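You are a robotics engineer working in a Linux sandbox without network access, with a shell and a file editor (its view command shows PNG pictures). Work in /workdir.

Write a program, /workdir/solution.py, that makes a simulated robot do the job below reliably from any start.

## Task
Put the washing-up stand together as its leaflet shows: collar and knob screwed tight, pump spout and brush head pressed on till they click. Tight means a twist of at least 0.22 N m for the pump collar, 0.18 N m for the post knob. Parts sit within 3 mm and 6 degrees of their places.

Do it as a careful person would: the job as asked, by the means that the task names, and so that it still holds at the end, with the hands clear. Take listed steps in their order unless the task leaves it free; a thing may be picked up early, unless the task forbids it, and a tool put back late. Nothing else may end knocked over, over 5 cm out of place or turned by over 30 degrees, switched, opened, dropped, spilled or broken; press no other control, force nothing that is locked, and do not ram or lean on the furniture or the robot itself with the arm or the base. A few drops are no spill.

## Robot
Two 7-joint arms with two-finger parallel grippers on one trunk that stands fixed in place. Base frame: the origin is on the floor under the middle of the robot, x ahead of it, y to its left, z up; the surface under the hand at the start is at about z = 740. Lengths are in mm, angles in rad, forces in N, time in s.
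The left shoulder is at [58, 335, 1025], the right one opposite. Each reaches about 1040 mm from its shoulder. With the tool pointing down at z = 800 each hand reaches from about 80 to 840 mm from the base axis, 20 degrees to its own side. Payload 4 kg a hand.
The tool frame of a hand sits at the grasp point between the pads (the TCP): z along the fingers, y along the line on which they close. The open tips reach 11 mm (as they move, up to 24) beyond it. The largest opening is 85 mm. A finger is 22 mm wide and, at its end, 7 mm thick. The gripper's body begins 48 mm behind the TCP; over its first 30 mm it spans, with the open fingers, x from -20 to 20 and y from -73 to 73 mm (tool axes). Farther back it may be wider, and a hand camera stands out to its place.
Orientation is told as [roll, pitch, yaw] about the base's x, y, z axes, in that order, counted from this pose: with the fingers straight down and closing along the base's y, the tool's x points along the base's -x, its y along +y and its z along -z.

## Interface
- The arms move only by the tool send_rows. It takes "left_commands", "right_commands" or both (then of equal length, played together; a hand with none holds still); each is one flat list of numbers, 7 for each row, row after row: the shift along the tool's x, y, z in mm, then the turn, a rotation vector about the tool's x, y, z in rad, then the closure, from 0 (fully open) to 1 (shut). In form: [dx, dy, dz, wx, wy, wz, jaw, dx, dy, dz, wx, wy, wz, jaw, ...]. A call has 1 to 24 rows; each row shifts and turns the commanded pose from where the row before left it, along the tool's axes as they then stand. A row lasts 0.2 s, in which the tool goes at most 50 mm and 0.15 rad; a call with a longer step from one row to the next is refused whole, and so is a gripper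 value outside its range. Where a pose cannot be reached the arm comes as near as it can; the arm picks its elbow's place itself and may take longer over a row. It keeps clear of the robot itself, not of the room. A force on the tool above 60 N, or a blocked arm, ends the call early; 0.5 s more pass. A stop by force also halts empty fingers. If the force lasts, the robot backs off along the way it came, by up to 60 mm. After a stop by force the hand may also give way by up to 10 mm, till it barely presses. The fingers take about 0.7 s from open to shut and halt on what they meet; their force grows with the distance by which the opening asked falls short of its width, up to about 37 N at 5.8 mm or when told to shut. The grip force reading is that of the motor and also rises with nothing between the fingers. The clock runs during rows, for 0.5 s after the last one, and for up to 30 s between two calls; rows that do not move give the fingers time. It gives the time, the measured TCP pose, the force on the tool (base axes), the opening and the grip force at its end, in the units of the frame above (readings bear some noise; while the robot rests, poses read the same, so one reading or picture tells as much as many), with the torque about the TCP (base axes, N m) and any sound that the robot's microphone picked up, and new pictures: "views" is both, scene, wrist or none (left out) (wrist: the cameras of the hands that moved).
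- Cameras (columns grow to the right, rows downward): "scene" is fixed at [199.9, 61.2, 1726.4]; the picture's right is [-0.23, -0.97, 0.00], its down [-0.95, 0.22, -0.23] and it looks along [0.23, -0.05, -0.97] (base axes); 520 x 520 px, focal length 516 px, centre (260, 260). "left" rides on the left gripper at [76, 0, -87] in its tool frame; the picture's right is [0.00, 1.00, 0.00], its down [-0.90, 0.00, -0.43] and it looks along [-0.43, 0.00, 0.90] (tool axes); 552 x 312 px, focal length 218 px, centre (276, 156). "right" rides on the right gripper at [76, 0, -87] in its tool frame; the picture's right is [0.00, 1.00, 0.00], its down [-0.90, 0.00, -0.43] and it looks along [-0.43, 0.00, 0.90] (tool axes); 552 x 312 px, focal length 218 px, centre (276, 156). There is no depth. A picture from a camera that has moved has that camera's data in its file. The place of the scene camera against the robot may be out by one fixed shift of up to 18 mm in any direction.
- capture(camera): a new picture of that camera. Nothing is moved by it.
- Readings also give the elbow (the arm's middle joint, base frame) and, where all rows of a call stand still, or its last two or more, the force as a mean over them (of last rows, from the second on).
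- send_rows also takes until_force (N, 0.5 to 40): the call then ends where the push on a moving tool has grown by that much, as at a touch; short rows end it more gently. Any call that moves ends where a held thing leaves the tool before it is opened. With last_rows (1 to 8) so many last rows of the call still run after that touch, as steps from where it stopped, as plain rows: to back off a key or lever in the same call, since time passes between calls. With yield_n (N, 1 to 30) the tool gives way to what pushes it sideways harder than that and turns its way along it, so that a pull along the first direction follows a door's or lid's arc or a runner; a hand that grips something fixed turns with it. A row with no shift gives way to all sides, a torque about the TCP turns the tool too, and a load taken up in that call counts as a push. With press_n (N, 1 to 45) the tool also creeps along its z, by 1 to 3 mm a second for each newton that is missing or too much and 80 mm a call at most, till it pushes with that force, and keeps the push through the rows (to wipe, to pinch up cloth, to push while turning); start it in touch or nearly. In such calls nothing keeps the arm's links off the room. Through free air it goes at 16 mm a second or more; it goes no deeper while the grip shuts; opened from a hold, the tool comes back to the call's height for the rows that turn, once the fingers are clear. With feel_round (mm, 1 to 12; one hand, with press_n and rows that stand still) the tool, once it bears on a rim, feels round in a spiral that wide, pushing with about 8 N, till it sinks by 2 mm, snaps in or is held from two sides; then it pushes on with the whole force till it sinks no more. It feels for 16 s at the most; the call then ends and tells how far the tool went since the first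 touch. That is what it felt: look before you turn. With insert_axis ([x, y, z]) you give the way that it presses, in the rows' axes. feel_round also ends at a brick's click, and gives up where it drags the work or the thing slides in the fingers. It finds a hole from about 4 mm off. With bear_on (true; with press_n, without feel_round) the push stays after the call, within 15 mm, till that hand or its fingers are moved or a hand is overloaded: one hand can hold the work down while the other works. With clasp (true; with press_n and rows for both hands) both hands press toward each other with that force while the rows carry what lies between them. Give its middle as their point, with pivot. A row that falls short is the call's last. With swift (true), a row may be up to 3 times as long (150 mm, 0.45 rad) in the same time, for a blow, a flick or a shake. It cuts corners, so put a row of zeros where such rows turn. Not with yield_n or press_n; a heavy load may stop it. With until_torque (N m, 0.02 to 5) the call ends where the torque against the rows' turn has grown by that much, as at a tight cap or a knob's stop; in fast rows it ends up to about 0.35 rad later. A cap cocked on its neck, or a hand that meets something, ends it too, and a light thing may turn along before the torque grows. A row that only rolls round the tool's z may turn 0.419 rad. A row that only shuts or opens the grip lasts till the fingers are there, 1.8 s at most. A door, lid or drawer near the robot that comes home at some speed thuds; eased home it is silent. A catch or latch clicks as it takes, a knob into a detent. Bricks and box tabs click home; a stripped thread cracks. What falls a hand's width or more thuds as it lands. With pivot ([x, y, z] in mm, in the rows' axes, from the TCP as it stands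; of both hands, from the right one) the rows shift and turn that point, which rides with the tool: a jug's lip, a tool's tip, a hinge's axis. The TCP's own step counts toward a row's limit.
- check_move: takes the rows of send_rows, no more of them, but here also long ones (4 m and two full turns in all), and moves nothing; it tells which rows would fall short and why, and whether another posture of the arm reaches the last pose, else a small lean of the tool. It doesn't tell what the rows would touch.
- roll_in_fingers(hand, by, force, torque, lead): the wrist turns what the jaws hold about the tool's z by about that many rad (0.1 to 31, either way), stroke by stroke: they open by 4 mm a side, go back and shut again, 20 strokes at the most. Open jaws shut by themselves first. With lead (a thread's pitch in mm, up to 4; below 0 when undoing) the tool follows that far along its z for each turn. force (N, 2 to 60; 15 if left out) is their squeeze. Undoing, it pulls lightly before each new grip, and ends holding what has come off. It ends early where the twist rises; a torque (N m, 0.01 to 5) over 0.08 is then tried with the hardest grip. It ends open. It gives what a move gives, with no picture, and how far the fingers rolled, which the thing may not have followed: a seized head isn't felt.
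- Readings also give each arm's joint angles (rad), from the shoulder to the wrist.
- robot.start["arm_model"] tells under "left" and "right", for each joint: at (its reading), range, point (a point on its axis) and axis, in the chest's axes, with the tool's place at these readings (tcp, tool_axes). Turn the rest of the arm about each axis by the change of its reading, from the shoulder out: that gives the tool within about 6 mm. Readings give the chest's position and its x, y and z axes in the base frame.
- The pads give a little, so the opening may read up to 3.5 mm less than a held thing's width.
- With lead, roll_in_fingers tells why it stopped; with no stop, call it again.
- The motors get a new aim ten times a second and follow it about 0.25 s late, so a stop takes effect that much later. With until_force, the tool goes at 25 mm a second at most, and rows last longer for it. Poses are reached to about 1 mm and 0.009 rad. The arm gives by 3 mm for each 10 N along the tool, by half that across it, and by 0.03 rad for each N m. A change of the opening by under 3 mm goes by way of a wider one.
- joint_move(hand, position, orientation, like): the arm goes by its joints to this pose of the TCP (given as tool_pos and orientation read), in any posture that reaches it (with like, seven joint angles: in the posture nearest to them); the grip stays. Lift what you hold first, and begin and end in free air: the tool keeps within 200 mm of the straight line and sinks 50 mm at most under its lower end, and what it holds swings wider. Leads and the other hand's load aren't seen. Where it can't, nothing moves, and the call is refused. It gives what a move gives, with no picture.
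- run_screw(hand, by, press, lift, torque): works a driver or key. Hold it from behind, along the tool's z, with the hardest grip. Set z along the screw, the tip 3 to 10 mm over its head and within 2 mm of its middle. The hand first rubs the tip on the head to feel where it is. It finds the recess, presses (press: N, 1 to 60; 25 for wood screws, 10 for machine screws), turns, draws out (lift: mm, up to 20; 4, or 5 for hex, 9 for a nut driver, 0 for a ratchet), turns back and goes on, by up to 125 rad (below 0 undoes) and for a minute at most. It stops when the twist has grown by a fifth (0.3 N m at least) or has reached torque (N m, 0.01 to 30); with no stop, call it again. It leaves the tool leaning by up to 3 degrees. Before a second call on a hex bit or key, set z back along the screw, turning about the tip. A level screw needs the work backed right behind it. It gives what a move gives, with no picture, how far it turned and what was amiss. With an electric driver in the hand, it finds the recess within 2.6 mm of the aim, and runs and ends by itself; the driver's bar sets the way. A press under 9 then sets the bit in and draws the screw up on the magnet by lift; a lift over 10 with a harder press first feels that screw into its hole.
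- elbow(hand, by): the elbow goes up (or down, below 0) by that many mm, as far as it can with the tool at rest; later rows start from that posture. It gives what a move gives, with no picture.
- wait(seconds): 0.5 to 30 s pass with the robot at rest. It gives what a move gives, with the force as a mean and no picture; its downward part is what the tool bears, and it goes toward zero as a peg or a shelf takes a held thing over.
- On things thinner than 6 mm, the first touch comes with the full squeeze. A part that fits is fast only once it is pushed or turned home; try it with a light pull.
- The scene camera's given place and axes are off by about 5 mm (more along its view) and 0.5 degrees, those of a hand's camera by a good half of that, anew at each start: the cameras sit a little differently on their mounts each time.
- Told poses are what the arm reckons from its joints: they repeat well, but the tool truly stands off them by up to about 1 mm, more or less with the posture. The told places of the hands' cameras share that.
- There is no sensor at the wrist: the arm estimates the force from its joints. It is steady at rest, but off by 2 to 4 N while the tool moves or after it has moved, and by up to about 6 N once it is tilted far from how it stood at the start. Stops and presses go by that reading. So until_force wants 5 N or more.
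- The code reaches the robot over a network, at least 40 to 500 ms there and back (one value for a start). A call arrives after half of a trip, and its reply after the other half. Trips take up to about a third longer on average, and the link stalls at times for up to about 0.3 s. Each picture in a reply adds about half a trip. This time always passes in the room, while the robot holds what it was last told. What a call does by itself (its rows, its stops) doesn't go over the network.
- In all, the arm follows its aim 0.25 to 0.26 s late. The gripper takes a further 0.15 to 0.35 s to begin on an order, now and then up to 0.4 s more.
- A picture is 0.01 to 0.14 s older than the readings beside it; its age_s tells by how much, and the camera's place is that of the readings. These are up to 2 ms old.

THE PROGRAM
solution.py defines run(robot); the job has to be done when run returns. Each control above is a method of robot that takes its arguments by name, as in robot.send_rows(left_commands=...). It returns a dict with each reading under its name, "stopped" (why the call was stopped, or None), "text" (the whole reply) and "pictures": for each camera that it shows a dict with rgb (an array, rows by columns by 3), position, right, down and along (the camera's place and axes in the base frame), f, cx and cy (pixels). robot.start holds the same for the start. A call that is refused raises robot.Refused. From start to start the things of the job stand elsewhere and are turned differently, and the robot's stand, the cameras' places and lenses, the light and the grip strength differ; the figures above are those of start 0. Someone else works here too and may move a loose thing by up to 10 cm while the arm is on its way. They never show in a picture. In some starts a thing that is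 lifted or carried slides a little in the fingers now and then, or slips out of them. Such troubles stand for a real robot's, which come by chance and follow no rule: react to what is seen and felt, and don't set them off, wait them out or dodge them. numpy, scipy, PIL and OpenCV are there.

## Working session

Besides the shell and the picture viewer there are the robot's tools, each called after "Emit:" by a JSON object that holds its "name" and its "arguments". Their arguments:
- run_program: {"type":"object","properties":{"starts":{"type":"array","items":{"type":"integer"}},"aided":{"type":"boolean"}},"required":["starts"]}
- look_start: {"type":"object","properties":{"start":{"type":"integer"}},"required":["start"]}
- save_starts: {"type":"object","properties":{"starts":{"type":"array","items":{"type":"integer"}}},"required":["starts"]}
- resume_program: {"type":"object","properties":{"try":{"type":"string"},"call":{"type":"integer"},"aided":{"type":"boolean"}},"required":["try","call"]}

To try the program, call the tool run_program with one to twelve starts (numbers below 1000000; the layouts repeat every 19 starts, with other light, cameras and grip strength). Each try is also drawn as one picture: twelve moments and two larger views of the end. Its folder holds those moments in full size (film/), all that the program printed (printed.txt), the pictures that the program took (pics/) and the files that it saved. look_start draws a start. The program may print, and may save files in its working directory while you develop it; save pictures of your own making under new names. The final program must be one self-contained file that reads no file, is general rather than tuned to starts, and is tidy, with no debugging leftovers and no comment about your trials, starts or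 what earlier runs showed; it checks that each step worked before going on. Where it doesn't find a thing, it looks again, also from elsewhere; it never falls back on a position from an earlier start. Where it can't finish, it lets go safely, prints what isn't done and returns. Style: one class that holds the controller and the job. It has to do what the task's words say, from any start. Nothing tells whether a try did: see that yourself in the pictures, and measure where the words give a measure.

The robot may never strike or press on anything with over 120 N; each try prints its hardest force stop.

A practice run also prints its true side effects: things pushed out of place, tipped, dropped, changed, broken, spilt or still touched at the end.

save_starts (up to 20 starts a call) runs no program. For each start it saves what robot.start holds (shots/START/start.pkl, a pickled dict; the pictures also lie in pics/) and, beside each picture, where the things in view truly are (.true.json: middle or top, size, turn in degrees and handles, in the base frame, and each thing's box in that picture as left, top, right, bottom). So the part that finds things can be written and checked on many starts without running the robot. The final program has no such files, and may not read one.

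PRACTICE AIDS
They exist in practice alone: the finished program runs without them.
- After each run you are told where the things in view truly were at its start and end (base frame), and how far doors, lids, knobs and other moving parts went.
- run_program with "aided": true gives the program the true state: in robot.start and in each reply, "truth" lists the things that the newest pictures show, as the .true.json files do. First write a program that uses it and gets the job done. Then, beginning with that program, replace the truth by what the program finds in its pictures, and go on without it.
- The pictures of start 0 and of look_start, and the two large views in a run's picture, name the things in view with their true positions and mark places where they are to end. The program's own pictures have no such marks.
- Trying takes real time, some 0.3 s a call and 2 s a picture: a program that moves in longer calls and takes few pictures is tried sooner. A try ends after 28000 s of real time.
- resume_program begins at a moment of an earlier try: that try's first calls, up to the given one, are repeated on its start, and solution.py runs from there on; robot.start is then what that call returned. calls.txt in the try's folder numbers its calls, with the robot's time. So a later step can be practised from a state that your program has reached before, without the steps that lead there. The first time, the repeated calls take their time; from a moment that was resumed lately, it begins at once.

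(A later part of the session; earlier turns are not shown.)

View /workdir/pics/m.png

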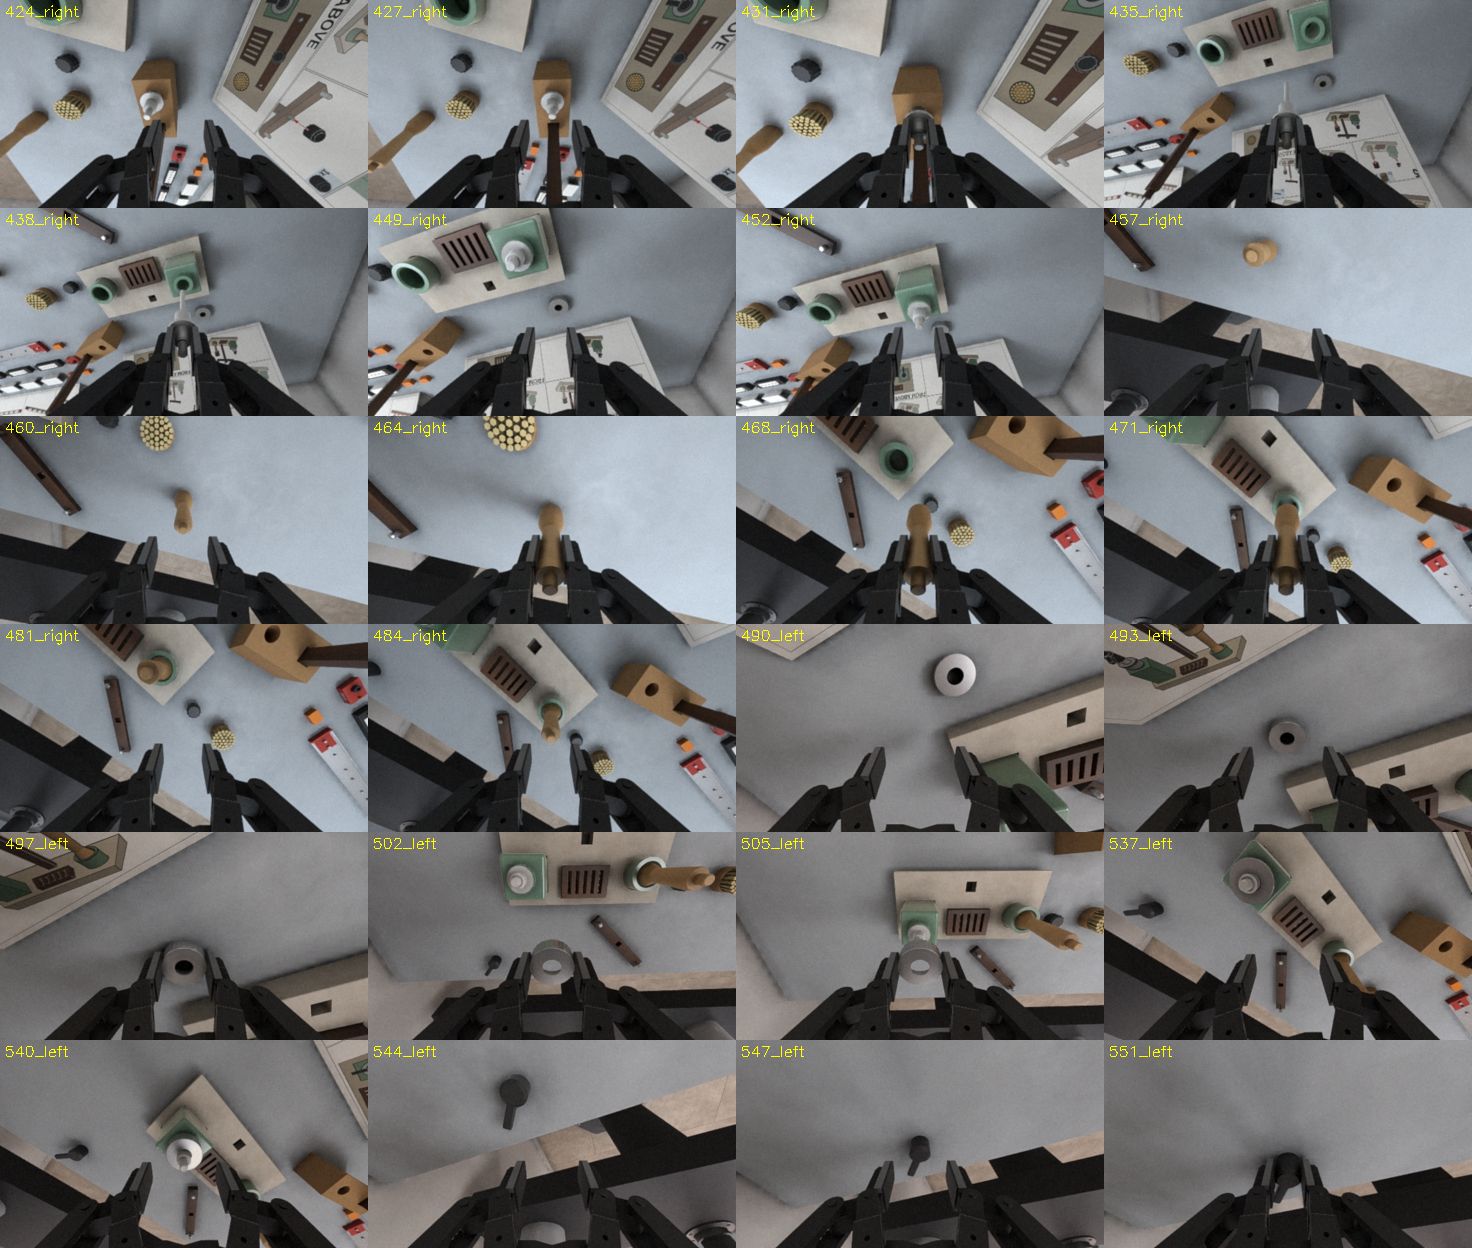

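Emit:
{"name": "run_program", "arguments": {"starts": [149,150,151,152,153,154,155,156,157,158,159,160]}}

```text
start 149: the program ran to its end; ended at 1283 s after 554 calls; force stops 0; side effects: none; picture: runs/036_start149/film.png
truly, at the start (base frame, mm): stand base middle [520.0, 29.0, 753.0], turned -63.0 degrees; soap flask middle [578.0, 246.0, 787.0], turned -132.0 degrees; pump insert middle [605.0, -172.0, 798.0], turned -82.0 degrees; sponge grid middle [311.0, 131.0, 748.0], turned -91.0 degrees; brush pot middle [311.0, -178.0, 761.0], turned -89.0 degrees; brush handle middle [346.0, -263.0, 801.0], turned -31.0 degrees; square post middle [613.0, -227.0, 867.0], turned -82.0 degrees; cloth bar middle [314.0, -11.0, 753.0], turned -60.0 degrees; pump collar middle [479.0, 251.0, 748.0], turned -132.0 degrees; pump spout middle [305.0, 227.0, 752.0], turned 25.0 degrees; brush head middle [526.0, -180.0, 758.0], turned -127.0 degrees; post knob middle [413.0, 265.0, 749.0], turned -77.0 degrees; packing block middle [609.0, -200.0, 775.0], turned -82.0 degrees; link piece middle [595.0, -295.0, 747.0], turned -90.0 degrees
truly, at the end (base frame, mm): stand base middle [520.0, 29.0, 753.0], turned -63.0 degrees; soap flask middle [471.0, 99.0, 799.0], turned -152.0 degrees; sponge grid middle [498.0, 19.0, 768.0], turned -63.0 degrees; brush pot middle [547.0, -53.0, 773.0], turned -93.0 degrees; brush handle middle [547.0, -53.0, 820.0], turned -22.0 degrees; square post middle [552.0, 46.0, 843.0], turned -64.0 degrees; cloth bar middle [552.0, 45.0, 929.0], turned -64.0 degrees; pump collar middle [471.0, 99.0, 844.0], turned 178.0 degrees; pump spout middle [460.0, 95.0, 876.0], turned -64.0 degrees; brush head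 middle [547.0, -53.0, 888.0], turned -112.0 degrees; post knob middle [552.0, 46.0, 937.0], turned -148.0 degrees
The stand is assembled.

start 150: the program ran to its end; ended at 1163 s after 517 calls; force stops 0; side effects: none; picture: runs/036_start150/film.png
truly, at the start (base frame, mm): stand base middle [471.0, 113.0, 753.0], turned -89.0 degrees; soap flask middle [491.0, 427.0, 787.0], turned 75.0 degrees; pump insert middle [499.0, -154.0, 798.0], turned -73.0 degrees; sponge grid middle [329.0, 178.0, 748.0], turned 35.0 degrees; brush pot middle [612.0, 103.0, 761.0], turned -12.0 degrees; brush handle middle [415.0, -302.0, 801.0], turned -56.0 degrees; square post middle [516.0, -208.0, 867.0], turned -73.0 degrees; cloth bar middle [324.0, -138.0, 753.0], turned -84.0 degrees; pump collar middle [477.0, 308.0, 748.0], turned -72.0 degrees; pump spout middle [610.0, 218.0, 752.0], turned -29.0 degrees; brush head middle [391.0, -208.0, 758.0], turned 141.0 degrees; post knob middle [361.0, 62.0, 749.0], turned 156.0 degrees; packing block middle [507.0, -181.0, 775.0], turned -73.0 degrees; link piece middle [595.0, -245.0, 747.0], turned -90.0 degrees; power block middle [665.0, -247.0, 751.0], turned -90.0 degrees; lamp module middle [665.0, -348.0, 751.0], turned -90.0 degrees
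truly, at the end (base frame, mm): stand base middle [471.0, 113.0, 753.0], turned -89.0 degrees; soap flask middle [457.0, 197.0, 799.0], turned 93.0 degrees; sponge grid middle [448.0, 113.0, 768.0], turned 91.0 degrees; brush pot middle [460.0, 27.0, 773.0], turned -12.0 degrees; brush handle middle [460.0, 28.0, 820.0], turned -23.0 degrees; square post middle [507.0, 113.0, 843.0], turned -1.0 degrees; cloth bar middle [507.0, 113.0, 929.0], turned -91.0 degrees; pump collar middle [457.0, 197.0, 844.0], turned -153.0 degrees; pump spout middle [446.0, 197.0, 876.0], turned -89.0 degrees; brush head middle [460.0, 28.0, 888.0], turned 155.0 degrees; post knob middle [507.0, 113.0, 937.0], turned -179.0 degrees
The stand is assembled.

start 151: the program ran to its end; ended at 1187 s after 524 calls; force stops 0; side effects: none; picture: runs/036_start151/film.png
truly, at the start (base frame, mm): stand base middle [429.0, 60.0, 753.0], turned -93.0 degrees; soap flask middle [551.0, 77.0, 787.0], turned 122.0 degrees; pump insert middle [528.0, -129.0, 750.0], turned 177.0 degrees; sponge grid middle [332.0, 267.0, 748.0], turned -21.0 degrees; brush pot middle [321.0, -275.0, 761.0], turned 157.0 degrees; brush handle middle [604.0, -238.0, 801.0], turned -108.0 degrees; square post middle [461.0, -261.0, 867.0], turned -80.0 degrees; cloth bar middle [325.0, -8.0, 753.0], turned -83.0 degrees; pump collar middle [288.0, 156.0, 748.0], turned -39.0 degrees; pump spout middle [538.0, 340.0, 752.0], turned 124.0 degrees; brush head middle [356.0, -155.0, 758.0], turned 124.0 degrees; post knob middle [371.0, 343.0, 749.0], turned 156.0 degrees; packing block middle [456.0, -234.0, 775.0], turned -80.0 degrees; stand leaflet middle [706.0, 32.0, 873.0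], turned -88.0 degrees; link piece middle [545.0, -295.0, 747.0], turned -90.0 degrees; power block middle [615.0, -297.0, 751.0], turned -90.0 degrees
truly, at the end (base frame, mm): stand base middle [429.0, 60.0, 753.0], turned -93.0 degrees; soap flask middle [422.0, 145.0, 799.0], turned 178.0 degrees; sponge grid middle [405.0, 60.0, 768.0], turned -93.0 degrees; brush pot middle [412.0, -25.0, 773.0], turned 160.0 degrees; brush handle middle [413.0, -25.0, 820.0], turned -79.0 degrees; square post middle [465.0, 58.0, 843.0], turned -5.0 degrees; cloth bar middle [465.0, 58.0, 929.0], turned -95.0 degrees; pump collar middle [422.0, 145.0, 844.0], turned -9.0 degrees; pump spout middle [409.0, 145.0, 876.0], turned -93.0 degrees; brush head middle [413.0, -25.0, 888.0], turned 141.0 degrees; post knob middle [465.0, 58.0, 937.0], turned 41.0 degrees
The stand is assembled.

start 152: the program ran to its end; ended at 1442 s after 585 calls; force stops 0; side effects: none; picture: runs/036_start152/film.png
truly, at the start (base frame, mm): stand base middle [516.0, 54.0, 753.0], turned -90.0 degrees; soap flask middle [506.0, 309.0, 787.0], turned 169.0 degrees; pump insert middle [516.0, -165.0, 798.0], turned -91.0 degrees; sponge grid middle [385.0, 175.0, 748.0], turned -154.0 degrees; brush pot middle [626.0, -131.0, 761.0], turned 124.0 degrees; brush handle middle [644.0, -211.0, 801.0], turned -10.0 degrees; square post middle [515.0, -221.0, 867.0], turned -91.0 degrees; cloth bar middle [411.0, -69.0, 753.0], turned -97.0 degrees; pump collar middle [622.0, 328.0, 748.0], turned -6.0 degrees; pump spout middle [391.0, 299.0, 752.0], turned 85.0 degrees; brush head middle [337.0, -44.0, 758.0], turned 32.0 degrees; post knob middle [661.0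, -44.0, 749.0], turned -98.0 degrees; packing block middle [516.0, -193.0, 775.0], turned -91.0 degrees; link piece middle [645.0, -295.0, 747.0], turned -90.0 degrees
truly, at the end (base frame, mm): stand base middle [516.0, 54.0, 753.0], turned -90.0 degrees; soap flask middle [504.0, 138.0, 799.0], turned -178.0 degrees; sponge grid middle [493.0, 54.0, 768.0], turned -90.0 degrees; brush pot middle [503.0, -32.0, 773.0], turned 117.0 degrees; brush handle middle [503.0, -31.0, 820.0], turned 13.0 degrees; square post middle [552.0, 54.0, 843.0], turned -2.0 degrees; cloth bar middle [552.0, 53.0, 929.0], turned -92.0 degrees; pump collar middle [504.0, 138.0, 844.0], turned -23.0 degrees; pump spout middle [491.0, 138.0, 876.0], turned -90.0 degrees; brush head middle [503.0, -31.0, 888.0], turned 12.0 degrees; post knob middle [552.0, 54.0, 937.0], turned -77.0 degrees
Looking again: the head is not where it was.
The stand is assembled.

start 153: the program ran to its end; ended at 1283 s after 522 calls; force stops 0; side effects: none; picture: runs/036_start153/film.png
truly, at the start (base frame, mm): stand base middle [466.0, 72.0, 753.0], turned 81.0 degrees; soap flask middle [622.0, 311.0, 787.0], turned 6.0 degrees; pump insert middle [546.0, -123.0, 798.0], turned -102.0 degrees; sponge grid middle [329.0, 111.0, 748.0], turned 9.0 degrees; brush pot middle [423.0, -137.0, 761.0], turned 129.0 degrees; brush handle middle [316.0, -300.0, 801.0], turned 153.0 degrees; square post middle [535.0, -178.0, 867.0], turned -102.0 degrees; cloth bar middle [320.0, -84.0, 753.0], turned 106.0 degrees; pump collar middle [307.0, 330.0, 748.0], turned 41.0 degrees; pump spout middle [435.0, 349.0, 752.0], turned -89.0 degrees; brush head middle [409.0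, -241.0, 758.0], turned 46.0 degrees; post knob middle [238.0, -175.0, 749.0], turned -158.0 degrees; packing block middle [541.0, -151.0, 775.0], turned -102.0 degrees; link piece middle [545.0, -295.0, 747.0], turned -90.0 degrees; stand leaflet middle [751.0, 8.0, 873.0], turned -105.0 degrees; power block middle [615.0, -297.0, 751.0], turned -90.0 degrees
truly, at the end (base frame, mm): stand base middle [466.0, 72.0, 753.0], turned 81.0 degrees; soap flask middle [464.0, -14.0, 799.0], turned -8.0 degrees; sponge grid middle [489.0, 68.0, 768.0], turned 81.0 degrees; brush pot middle [494.0, 154.0, 773.0], turned 139.0 degrees; brush handle middle [494.0, 154.0, 820.0], turned -164.0 degrees; square post middle [430.0, 77.0, 843.0], turned -10.0 degrees; cloth bar middle [430.0, 78.0, 929.0], turned 80.0 degrees; pump collar middle [464.0, -14.0, 844.0], turned 33.0 degrees; pump spout middle [476.0, -15.0, 876.0], turned 82.0 degrees; brush head middle [494.0, 154.0, 888.0], turned 73.0 degrees; post knob middle [430.0, 77.0, 937.0], turned 87.0 degrees
Correcting: the collar has slid in the fingers.
The stand is assembled.

start 154: the program ran to its end; ended at 1176 s after 534 calls; force stops 0; side effects: none; picture: runs/036_start154/film.png
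truly, at the start (base frame, mm): stand base middle [482.0, 78.0, 753.0], turned -89.0 degrees; soap flask middle [555.0, 361.0, 787.0], turned 175.0 degrees; pump insert middle [524.0, -100.0, 798.0], turned -102.0 degrees; sponge grid middle [349.0, 216.0, 748.0], turned -66.0 degrees; brush pot middle [420.0, -280.0, 761.0], turned 129.0 degrees; brush handle middle [596.0, -32.0, 801.0], turned -46.0 degrees; square post middle [513.0, -154.0, 867.0], turned -102.0 degrees; cloth bar middle [383.0, 44.0, 753.0], turned -96.0 degrees; pump collar middle [373.0, 307.0, 748.0], turned -54.0 degrees; pump spout middle [316.0, 90.0, 752.0], turned -10.0 degrees; brush head middle [619.0, 41.0, 758.0], turned 143.0 degrees; post knob middle [453.0, 346.0, 749.0], turned -172.0 degrees; packing block middle [518.0, -127.0, 775.0], turned -102.0 degrees; link piece middle [595.0, -245.0, 747.0], turned -90.0 degrees
truly, at the end (base frame, mm): stand base middle [482.0, 78.0, 753.0], turned -89.0 degrees; soap flask middle [469.0, 162.0, 799.0], turned -178.0 degrees; sponge grid middle [458.0, 78.0, 768.0], turned -89.0 degrees; brush pot middle [470.0, -7.0, 773.0], turned 169.0 degrees; brush handle middle [471.0, -7.0, 820.0], turned -40.0 degrees; square post middle [518.0, 78.0, 843.0], turned 1.0 degrees; cloth bar middle [518.0, 78.0, 929.0], turned -89.0 degrees; pump collar middle [469.0, 162.0, 844.0], turned -70.0 degrees; pump spout middle [457.0, 162.0, 876.0], turned -89.0 degrees; brush head middle [471.0, -7.0, 888.0], turned 143.0 degrees; post knob middle [518.0, 78.0, 937.0], turned 90.0 degrees
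The stand is assembled.

start 155: the program ran to its end; ended at 1224 s after 539 calls; force stops 0; side effects: none; picture: runs/036_start155/film.png
truly, at the start (base frame, mm): stand base middle [512.0, 57.0, 753.0], turned -92.0 degrees; soap flask middle [635.0, 155.0, 787.0], turned 19.0 degrees; pump insert middle [655.0, -129.0, 798.0], turned -70.0 degrees; sponge grid middle [453.0, 330.0, 748.0], turned -78.0 degrees; brush pot middle [527.0, -323.0, 761.0], turned -57.0 degrees; brush handle middle [374.0, -255.0, 801.0], turned -25.0 degrees; square post middle [674.0, -181.0, 867.0], turned -70.0 degrees; cloth bar middle [378.0, 99.0, 753.0], turned -112.0 degrees; pump collar middle [620.0, -33.0, 748.0], turned -62.0 degrees; pump spout middle [576.0, 305.0, 752.0], turned -137.0 degrees; brush head middle [445.0, -178.0, 758.0], turned 57.0 degrees; post knob middle [363.0, 263.0, 749.0], turned -24.0 degrees; packing block middle [665.0, -155.0, 775.0], turned -70.0 degrees
truly, at the end (base frame, mm): stand base middle [512.0, 57.0, 753.0], turned -92.0 degrees; soap flask middle [504.0, 142.0, 799.0], turned -3.0 degrees; sponge grid middle [489.0, 58.0, 768.0], turned -93.0 degrees; brush pot middle [495.0, -27.0, 773.0], turned -25.0 degrees; brush handle middle [495.0, -26.0, 820.0], turned -4.0 degrees; square post middle [548.0, 55.0, 843.0], turned -2.0 degrees; cloth bar middle [548.0, 55.0, 929.0], turned -93.0 degrees; pump collar middle [504.0, 142.0, 844.0], turned -102.0 degrees; pump spout middle [492.0, 143.0, 876.0], turned -93.0 degrees; brush head middle [495.0, -26.0, 888.0], turned 66.0 degrees; post knob middle [548.0, 55.0, 937.0], turned -114.0 degrees
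Looking again: the spout has left the fingers.
The stand is assembled.

start 156: the program ran to its end; ended at 1511 s after 575 calls; force stops 0; side effects: none; picture: runs/036_start156/film.png
truly, at the start (base frame, mm): stand base middle [535.0, 35.0, 753.0], turned -90.0 degrees; soap flask middle [491.0, 292.0, 787.0], turned -112.0 degrees; pump insert middle [527.0, -135.0, 798.0], turned -100.0 degrees; sponge grid middle [361.0, 259.0, 748.0], turned 92.0 degrees; brush pot middle [405.0, -278.0, 761.0], turned 44.0 degrees; brush handle middle [489.0, -293.0, 801.0], turned -71.0 degrees; square post middle [517.0, -190.0, 867.0], turned -100.0 degrees; cloth bar middle [380.0, -38.0, 753.0], turned 46.0 degrees; pump collar middle [645.0, 91.0, 748.0], turned -32.0 degrees; pump spout middle [620.0, 270.0, 752.0], turned 127.0 degrees; brush head middle [416.0, 104.0, 758.0], turned -24.0 degrees; post knob middle [414.0, -173.0, 749.0], turned -75.0 degrees; packing block middle [522.0, -163.0, 775.0], turned -100.0 degrees; link piece middle [645.0, -295.0, 747.0], turned -90.0 degrees
truly, at the end (base frame, mm): stand base middle [535.0, 35.0, 753.0], turned -90.0 degrees; soap flask middle [523.0, 120.0, 799.0], turned -89.0 degrees; sponge grid middle [511.0, 36.0, 768.0], turned 90.0 degrees; brush pot middle [522.0, -50.0, 773.0], turned 51.0 degrees; brush handle middle [522.0, -50.0, 820.0], turned -49.0 degrees; square post middle [571.0, 35.0, 843.0], turned -1.0 degrees; cloth bar middle [571.0, 35.0, 929.0], turned 88.0 degrees; pump collar middle [523.0, 120.0, 844.0], turned -37.0 degrees; pump spout middle [511.0, 120.0, 876.0], turned -90.0 degrees; brush head middle [522.0, -50.0, 888.0], turned -25.0 degrees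; post knob middle [571.0, 35.0, 937.0], turned -166.0 degrees
Looking again: the grid is not where it was.
The stand is assembled.

start 157: the program ran to its end; ended at 1313 s after 542 calls; force stops 0; side effects: none; picture: runs/036_start157/film.png
truly, at the start (base frame, mm): stand base middle [540.0, 38.0, 753.0], turned -91.0 degrees; soap flask middle [611.0, 289.0, 787.0], turned 168.0 degrees; pump insert middle [527.0, -157.0, 798.0], turned -103.0 degrees; sponge grid middle [357.0, 193.0, 748.0], turned 103.0 degrees; brush pot middle [663.0, 20.0, 761.0], turned 85.0 degrees; brush handle middle [387.0, -12.0, 801.0], turned -18.0 degrees; square post middle [514.0, -212.0, 867.0], turned -103.0 degrees; cloth bar middle [376.0, -176.0, 753.0], turned 90.0 degrees; pump collar middle [660.0, 182.0, 748.0], turned 73.0 degrees; pump spout middle [387.0, 93.0, 752.0], turned 85.0 degrees; brush head middle [645.0, -176.0, 758.0], turned 123.0 degrees; post knob middle [466.0, 324.0, 749.0], turned 164.0 degrees; packing block middle [520.0, -184.0, 775.0], turned -103.0 degrees; link piece middle [645.0, -295.0, 747.0], turned -90.0 degrees
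truly, at the end (base frame, mm): stand base middle [540.0, 38.0, 753.0], turned -91.0 degrees; soap flask middle [529.0, 124.0, 799.0], turned 180.0 degrees; sponge grid middle [516.0, 39.0, 768.0], turned 89.0 degrees; brush pot middle [525.0, -46.0, 773.0], turned 81.0 degrees; brush handle middle [525.0, -45.0, 820.0], turned -28.0 degrees; square post middle [576.0, 38.0, 843.0], turned -3.0 degrees; cloth bar middle [576.0, 38.0, 929.0], turned 86.0 degrees; pump collar middle [529.0, 124.0, 844.0], turned 101.0 degrees; pump spout middle [518.0, 124.0, 876.0], turned -91.0 degrees; brush head middle [525.0, -45.0, 888.0], turned 152.0 degrees; post knob middle [576.0, 38.0, 937.0], turned 63.0 degrees
Looking again: the pot is gone.
The stand is assembled.

start 158: the program ran to its end; ended at 1583 s after 625 calls; force stops 0; side effects: none; picture: runs/036_start158/film.png
truly, at the start (base frame, mm): stand base middle [431.0, 43.0, 753.0], turned -92.0 degrees; soap flask middle [553.0, 339.0, 787.0], turned 87.0 degrees; pump insert middle [524.0, -129.0, 750.0], turned -60.0 degrees; sponge grid middle [395.0, 342.0, 748.0], turned 151.0 degrees; brush pot middle [342.0, -203.0, 761.0], turned -71.0 degrees; brush handle middle [554.0, 97.0, 801.0], turned 77.0 degrees; square post middle [474.0, -237.0, 867.0], turned -101.0 degrees; cloth bar middle [262.0, -192.0, 753.0], turned 95.0 degrees; pump collar middle [315.0, 136.0, 748.0], turned 171.0 degrees; pump spout middle [346.0, 218.0, 752.0], turned -6.0 degrees; brush head middle [301.0, 52.0, 758.0], turned 30.0 degrees; post knob middle [432.0, 249.0, 749.0], turned -172.0 degrees; packing block middle [479.0, -210.0, 775.0], turned -101.0 degrees; stand leaflet middle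 [715.0, 41.0, 873.0], turned -93.0 degrees; link piece middle [545.0, -295.0, 747.0], turned -90.0 degrees; power block middle [615.0, -297.0, 751.0], turned -90.0 degrees
truly, at the end (base frame, mm): stand base middle [431.0, 43.0, 753.0], turned -92.0 degrees; soap flask middle [422.0, 129.0, 799.0], turned 89.0 degrees; sponge grid middle [407.0, 43.0, 768.0], turned 88.0 degrees; brush pot middle [415.0, -41.0, 773.0], turned -79.0 degrees; brush handle middle [416.0, -41.0, 820.0], turned 74.0 degrees; square post middle [467.0, 42.0, 843.0], turned -4.0 degrees; cloth bar middle [467.0, 42.0, 929.0], turned 85.0 degrees; pump collar middle [422.0, 129.0, 844.0], turned 122.0 degrees; pump spout middle [409.0, 129.0, 876.0], turned -93.0 degrees; brush head middle [416.0, -41.0, 888.0], turned 66.0 degrees; post knob middle [467.0, 42.0, 937.0], turned 118.0 degrees
Looking again: the grid has left the fingers.
Correcting: the head has slid in the fingers.
Correcting: the bar has slid in the fingers.
The stand is assembled.

start 159: the program ran to its end; ended at 1226 s after 495 calls; force stops 0; side effects: none; picture: runs/036_start159/film.png
truly, at the start (base frame, mm): stand base middle [427.0, 79.0, 753.0], turned -88.0 degrees; soap flask middle [563.0, 63.0, 787.0], turned -161.0 degrees; pump insert middle [548.0, -72.0, 750.0], turned -21.0 degrees; sponge grid middle [548.0, 319.0, 748.0], turned -88.0 degrees; brush pot middle [316.0, -87.0, 761.0], turned 157.0 degrees; brush handle middle [324.0, 60.0, 801.0], turned -120.0 degrees; square post middle [495.0, -148.0, 867.0], turned -108.0 degrees; cloth bar middle [368.0, 299.0, 753.0], turned -93.0 degrees; pump collar middle [280.0, 210.0, 748.0], turned 91.0 degrees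; pump spout middle [285.0, 118.0, 752.0], turned 100.0 degrees; brush head middle [397.0, -320.0, 758.0], turned -153.0 degrees; post knob middle [293.0, -175.0, 749.0], turned -33.0 degrees; packing block middle [504.0, -121.0, 775.0], turned -108.0 degrees; link piece middle [545.0, -295.0, 747.0], turned -90.0 degrees; power block middle [615.0, -297.0, 751.0], turned -90.0 degrees; stand leaflet middle [734.0, 56.0, 873.0], turned -97.0 degrees
truly, at the end (base frame, mm): stand base middle [427.0, 79.0, 753.0], turned -88.0 degrees; soap flask middle [412.0, 164.0, 799.0], turned -178.0 degrees; sponge grid middle [403.0, 78.0, 768.0], turned -88.0 degrees; brush pot middle [416.0, -7.0, 773.0], turned -165.0 degrees; brush handle middle [416.0, -8.0, 820.0], turned -120.0 degrees; square post middle [463.0, 80.0, 843.0], turned -90.0 degrees; cloth bar middle [463.0, 80.0, 929.0], turned 90.0 degrees; pump collar middle [412.0, 164.0, 844.0], turned 132.0 degrees; pump spout middle [400.0, 163.0, 876.0], turned -88.0 degrees; brush head middle [416.0, -8.0, 888.0], turned -115.0 degrees; post knob middle [463.0, 80.0, 937.0], turned -76.0 degrees
The stand is assembled.

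start 160: the program ran to its end; ended at 1268 s after 557 calls; force stops 0; side effects: none; picture: runs/036_start160/film.png
truly, at the start (base frame, mm): stand base middle [422.0, 123.0, 753.0], turned -91.0 degrees; soap flask middle [548.0, 79.0, 787.0], turned 131.0 degrees; pump insert middle [563.0, -99.0, 798.0], turned -87.0 degrees; sponge grid middle [300.0, 340.0, 748.0], turned -132.0 degrees; brush pot middle [278.0, 120.0, 761.0], turned -34.0 degrees; brush handle middle [369.0, -141.0, 801.0], turned 107.0 degrees; square post middle [565.0, -154.0, 867.0], turned -87.0 degrees; cloth bar middle [280.0, -94.0, 753.0], turned 62.0 degrees; pump collar middle [562.0, 253.0, 748.0], turned 172.0 degrees; pump spout middle [550.0, 313.0, 752.0], turned -106.0 degrees; brush head middle [443.0, -194.0, 758.0], turned 104.0 degrees; post knob middle [271.0, 227.0, 749.0], turned 104.0 degrees; packing block middle [564.0, -126.0, 775.0], turned -87.0 degrees; link piece middle [545.0, -245.0, 747.0], turned -90.0 degrees; stand leaflet middle [732.0, 78.0, 873.0], turned -98.0 degrees; power block middle [615.0, -247.0, 751.0], turned -90.0 degrees
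truly, at the end (base frame, mm): stand base middle [422.0, 123.0, 753.0], turned -91.0 degrees; soap flask middle [412.0, 209.0, 799.0], turned -180.0 degrees; sponge grid middle [399.0, 123.0, 768.0], turned 89.0 degrees; brush pot middle [407.0, 39.0, 773.0], turned -55.0 degrees; brush handle middle [408.0, 40.0, 820.0], turned 120.0 degrees; square post middle [458.0, 123.0, 843.0], turned -2.0 degrees; cloth bar middle [458.0, 123.0, 929.0], turned 88.0 degrees; pump collar middle [412.0, 209.0, 844.0], turned -145.0 degrees; pump spout middle [400.0, 209.0, 876.0], turned -90.0 degrees; brush head middle [408.0, 40.0, 888.0], turned 167.0 degrees; post knob middle [458.0, 123.0, 937.0], turned 117.0 degrees
Correcting: the grid has slid in the fingers.
Correcting: the collar has slid in the fingers.
The stand is assembled.
```

```bash
cd /workdir && cmp solution.py solution_035_clean.py && echo same; grep -H . runs/03[56]_start*/printed.txt | sed 's/runs.03._start//; s/.printed.txt//' | grep -v assembled; grep -l assembled runs/03[56]_start*/printed.txt | wc -l
```

```text
same
143:Correcting: the flask has slid in the fingers.
143:Correcting: the collar has slid in the fingers.
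144:Looking again: the bar is not where it was.
145:Looking again: the pot has left the fingers.
145:Setback: the left hand finds no clear way.
147:Looking again: the bar has left the fingers.
152:Looking again: the head is not where it was.
153:Correcting: the collar has slid in the fingers.
155:Looking again: the spout has left the fingers.
156:Looking again: the grid is not where it was.
157:Looking again: the pot is gone.
158:Looking again: the grid has left the fingers.
158:Correcting: the head has slid in the fingers.
158:Correcting: the bar has slid in the fingers.
160:Correcting: the grid has slid in the fingers.
160:Correcting: the collar has slid in the fingers.
18
```

View /workdir/runs/036_start158/film.png

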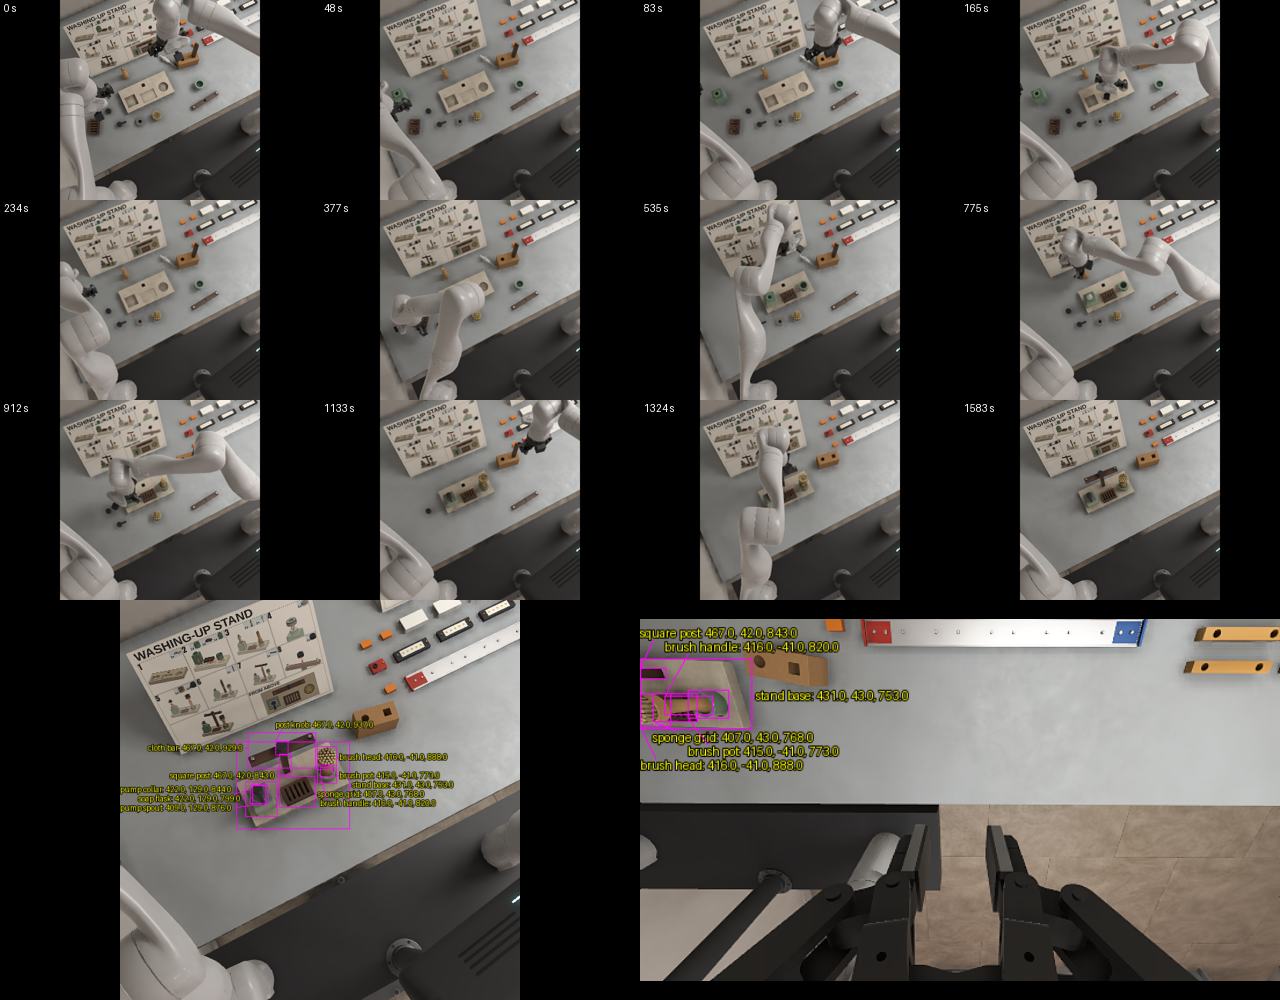

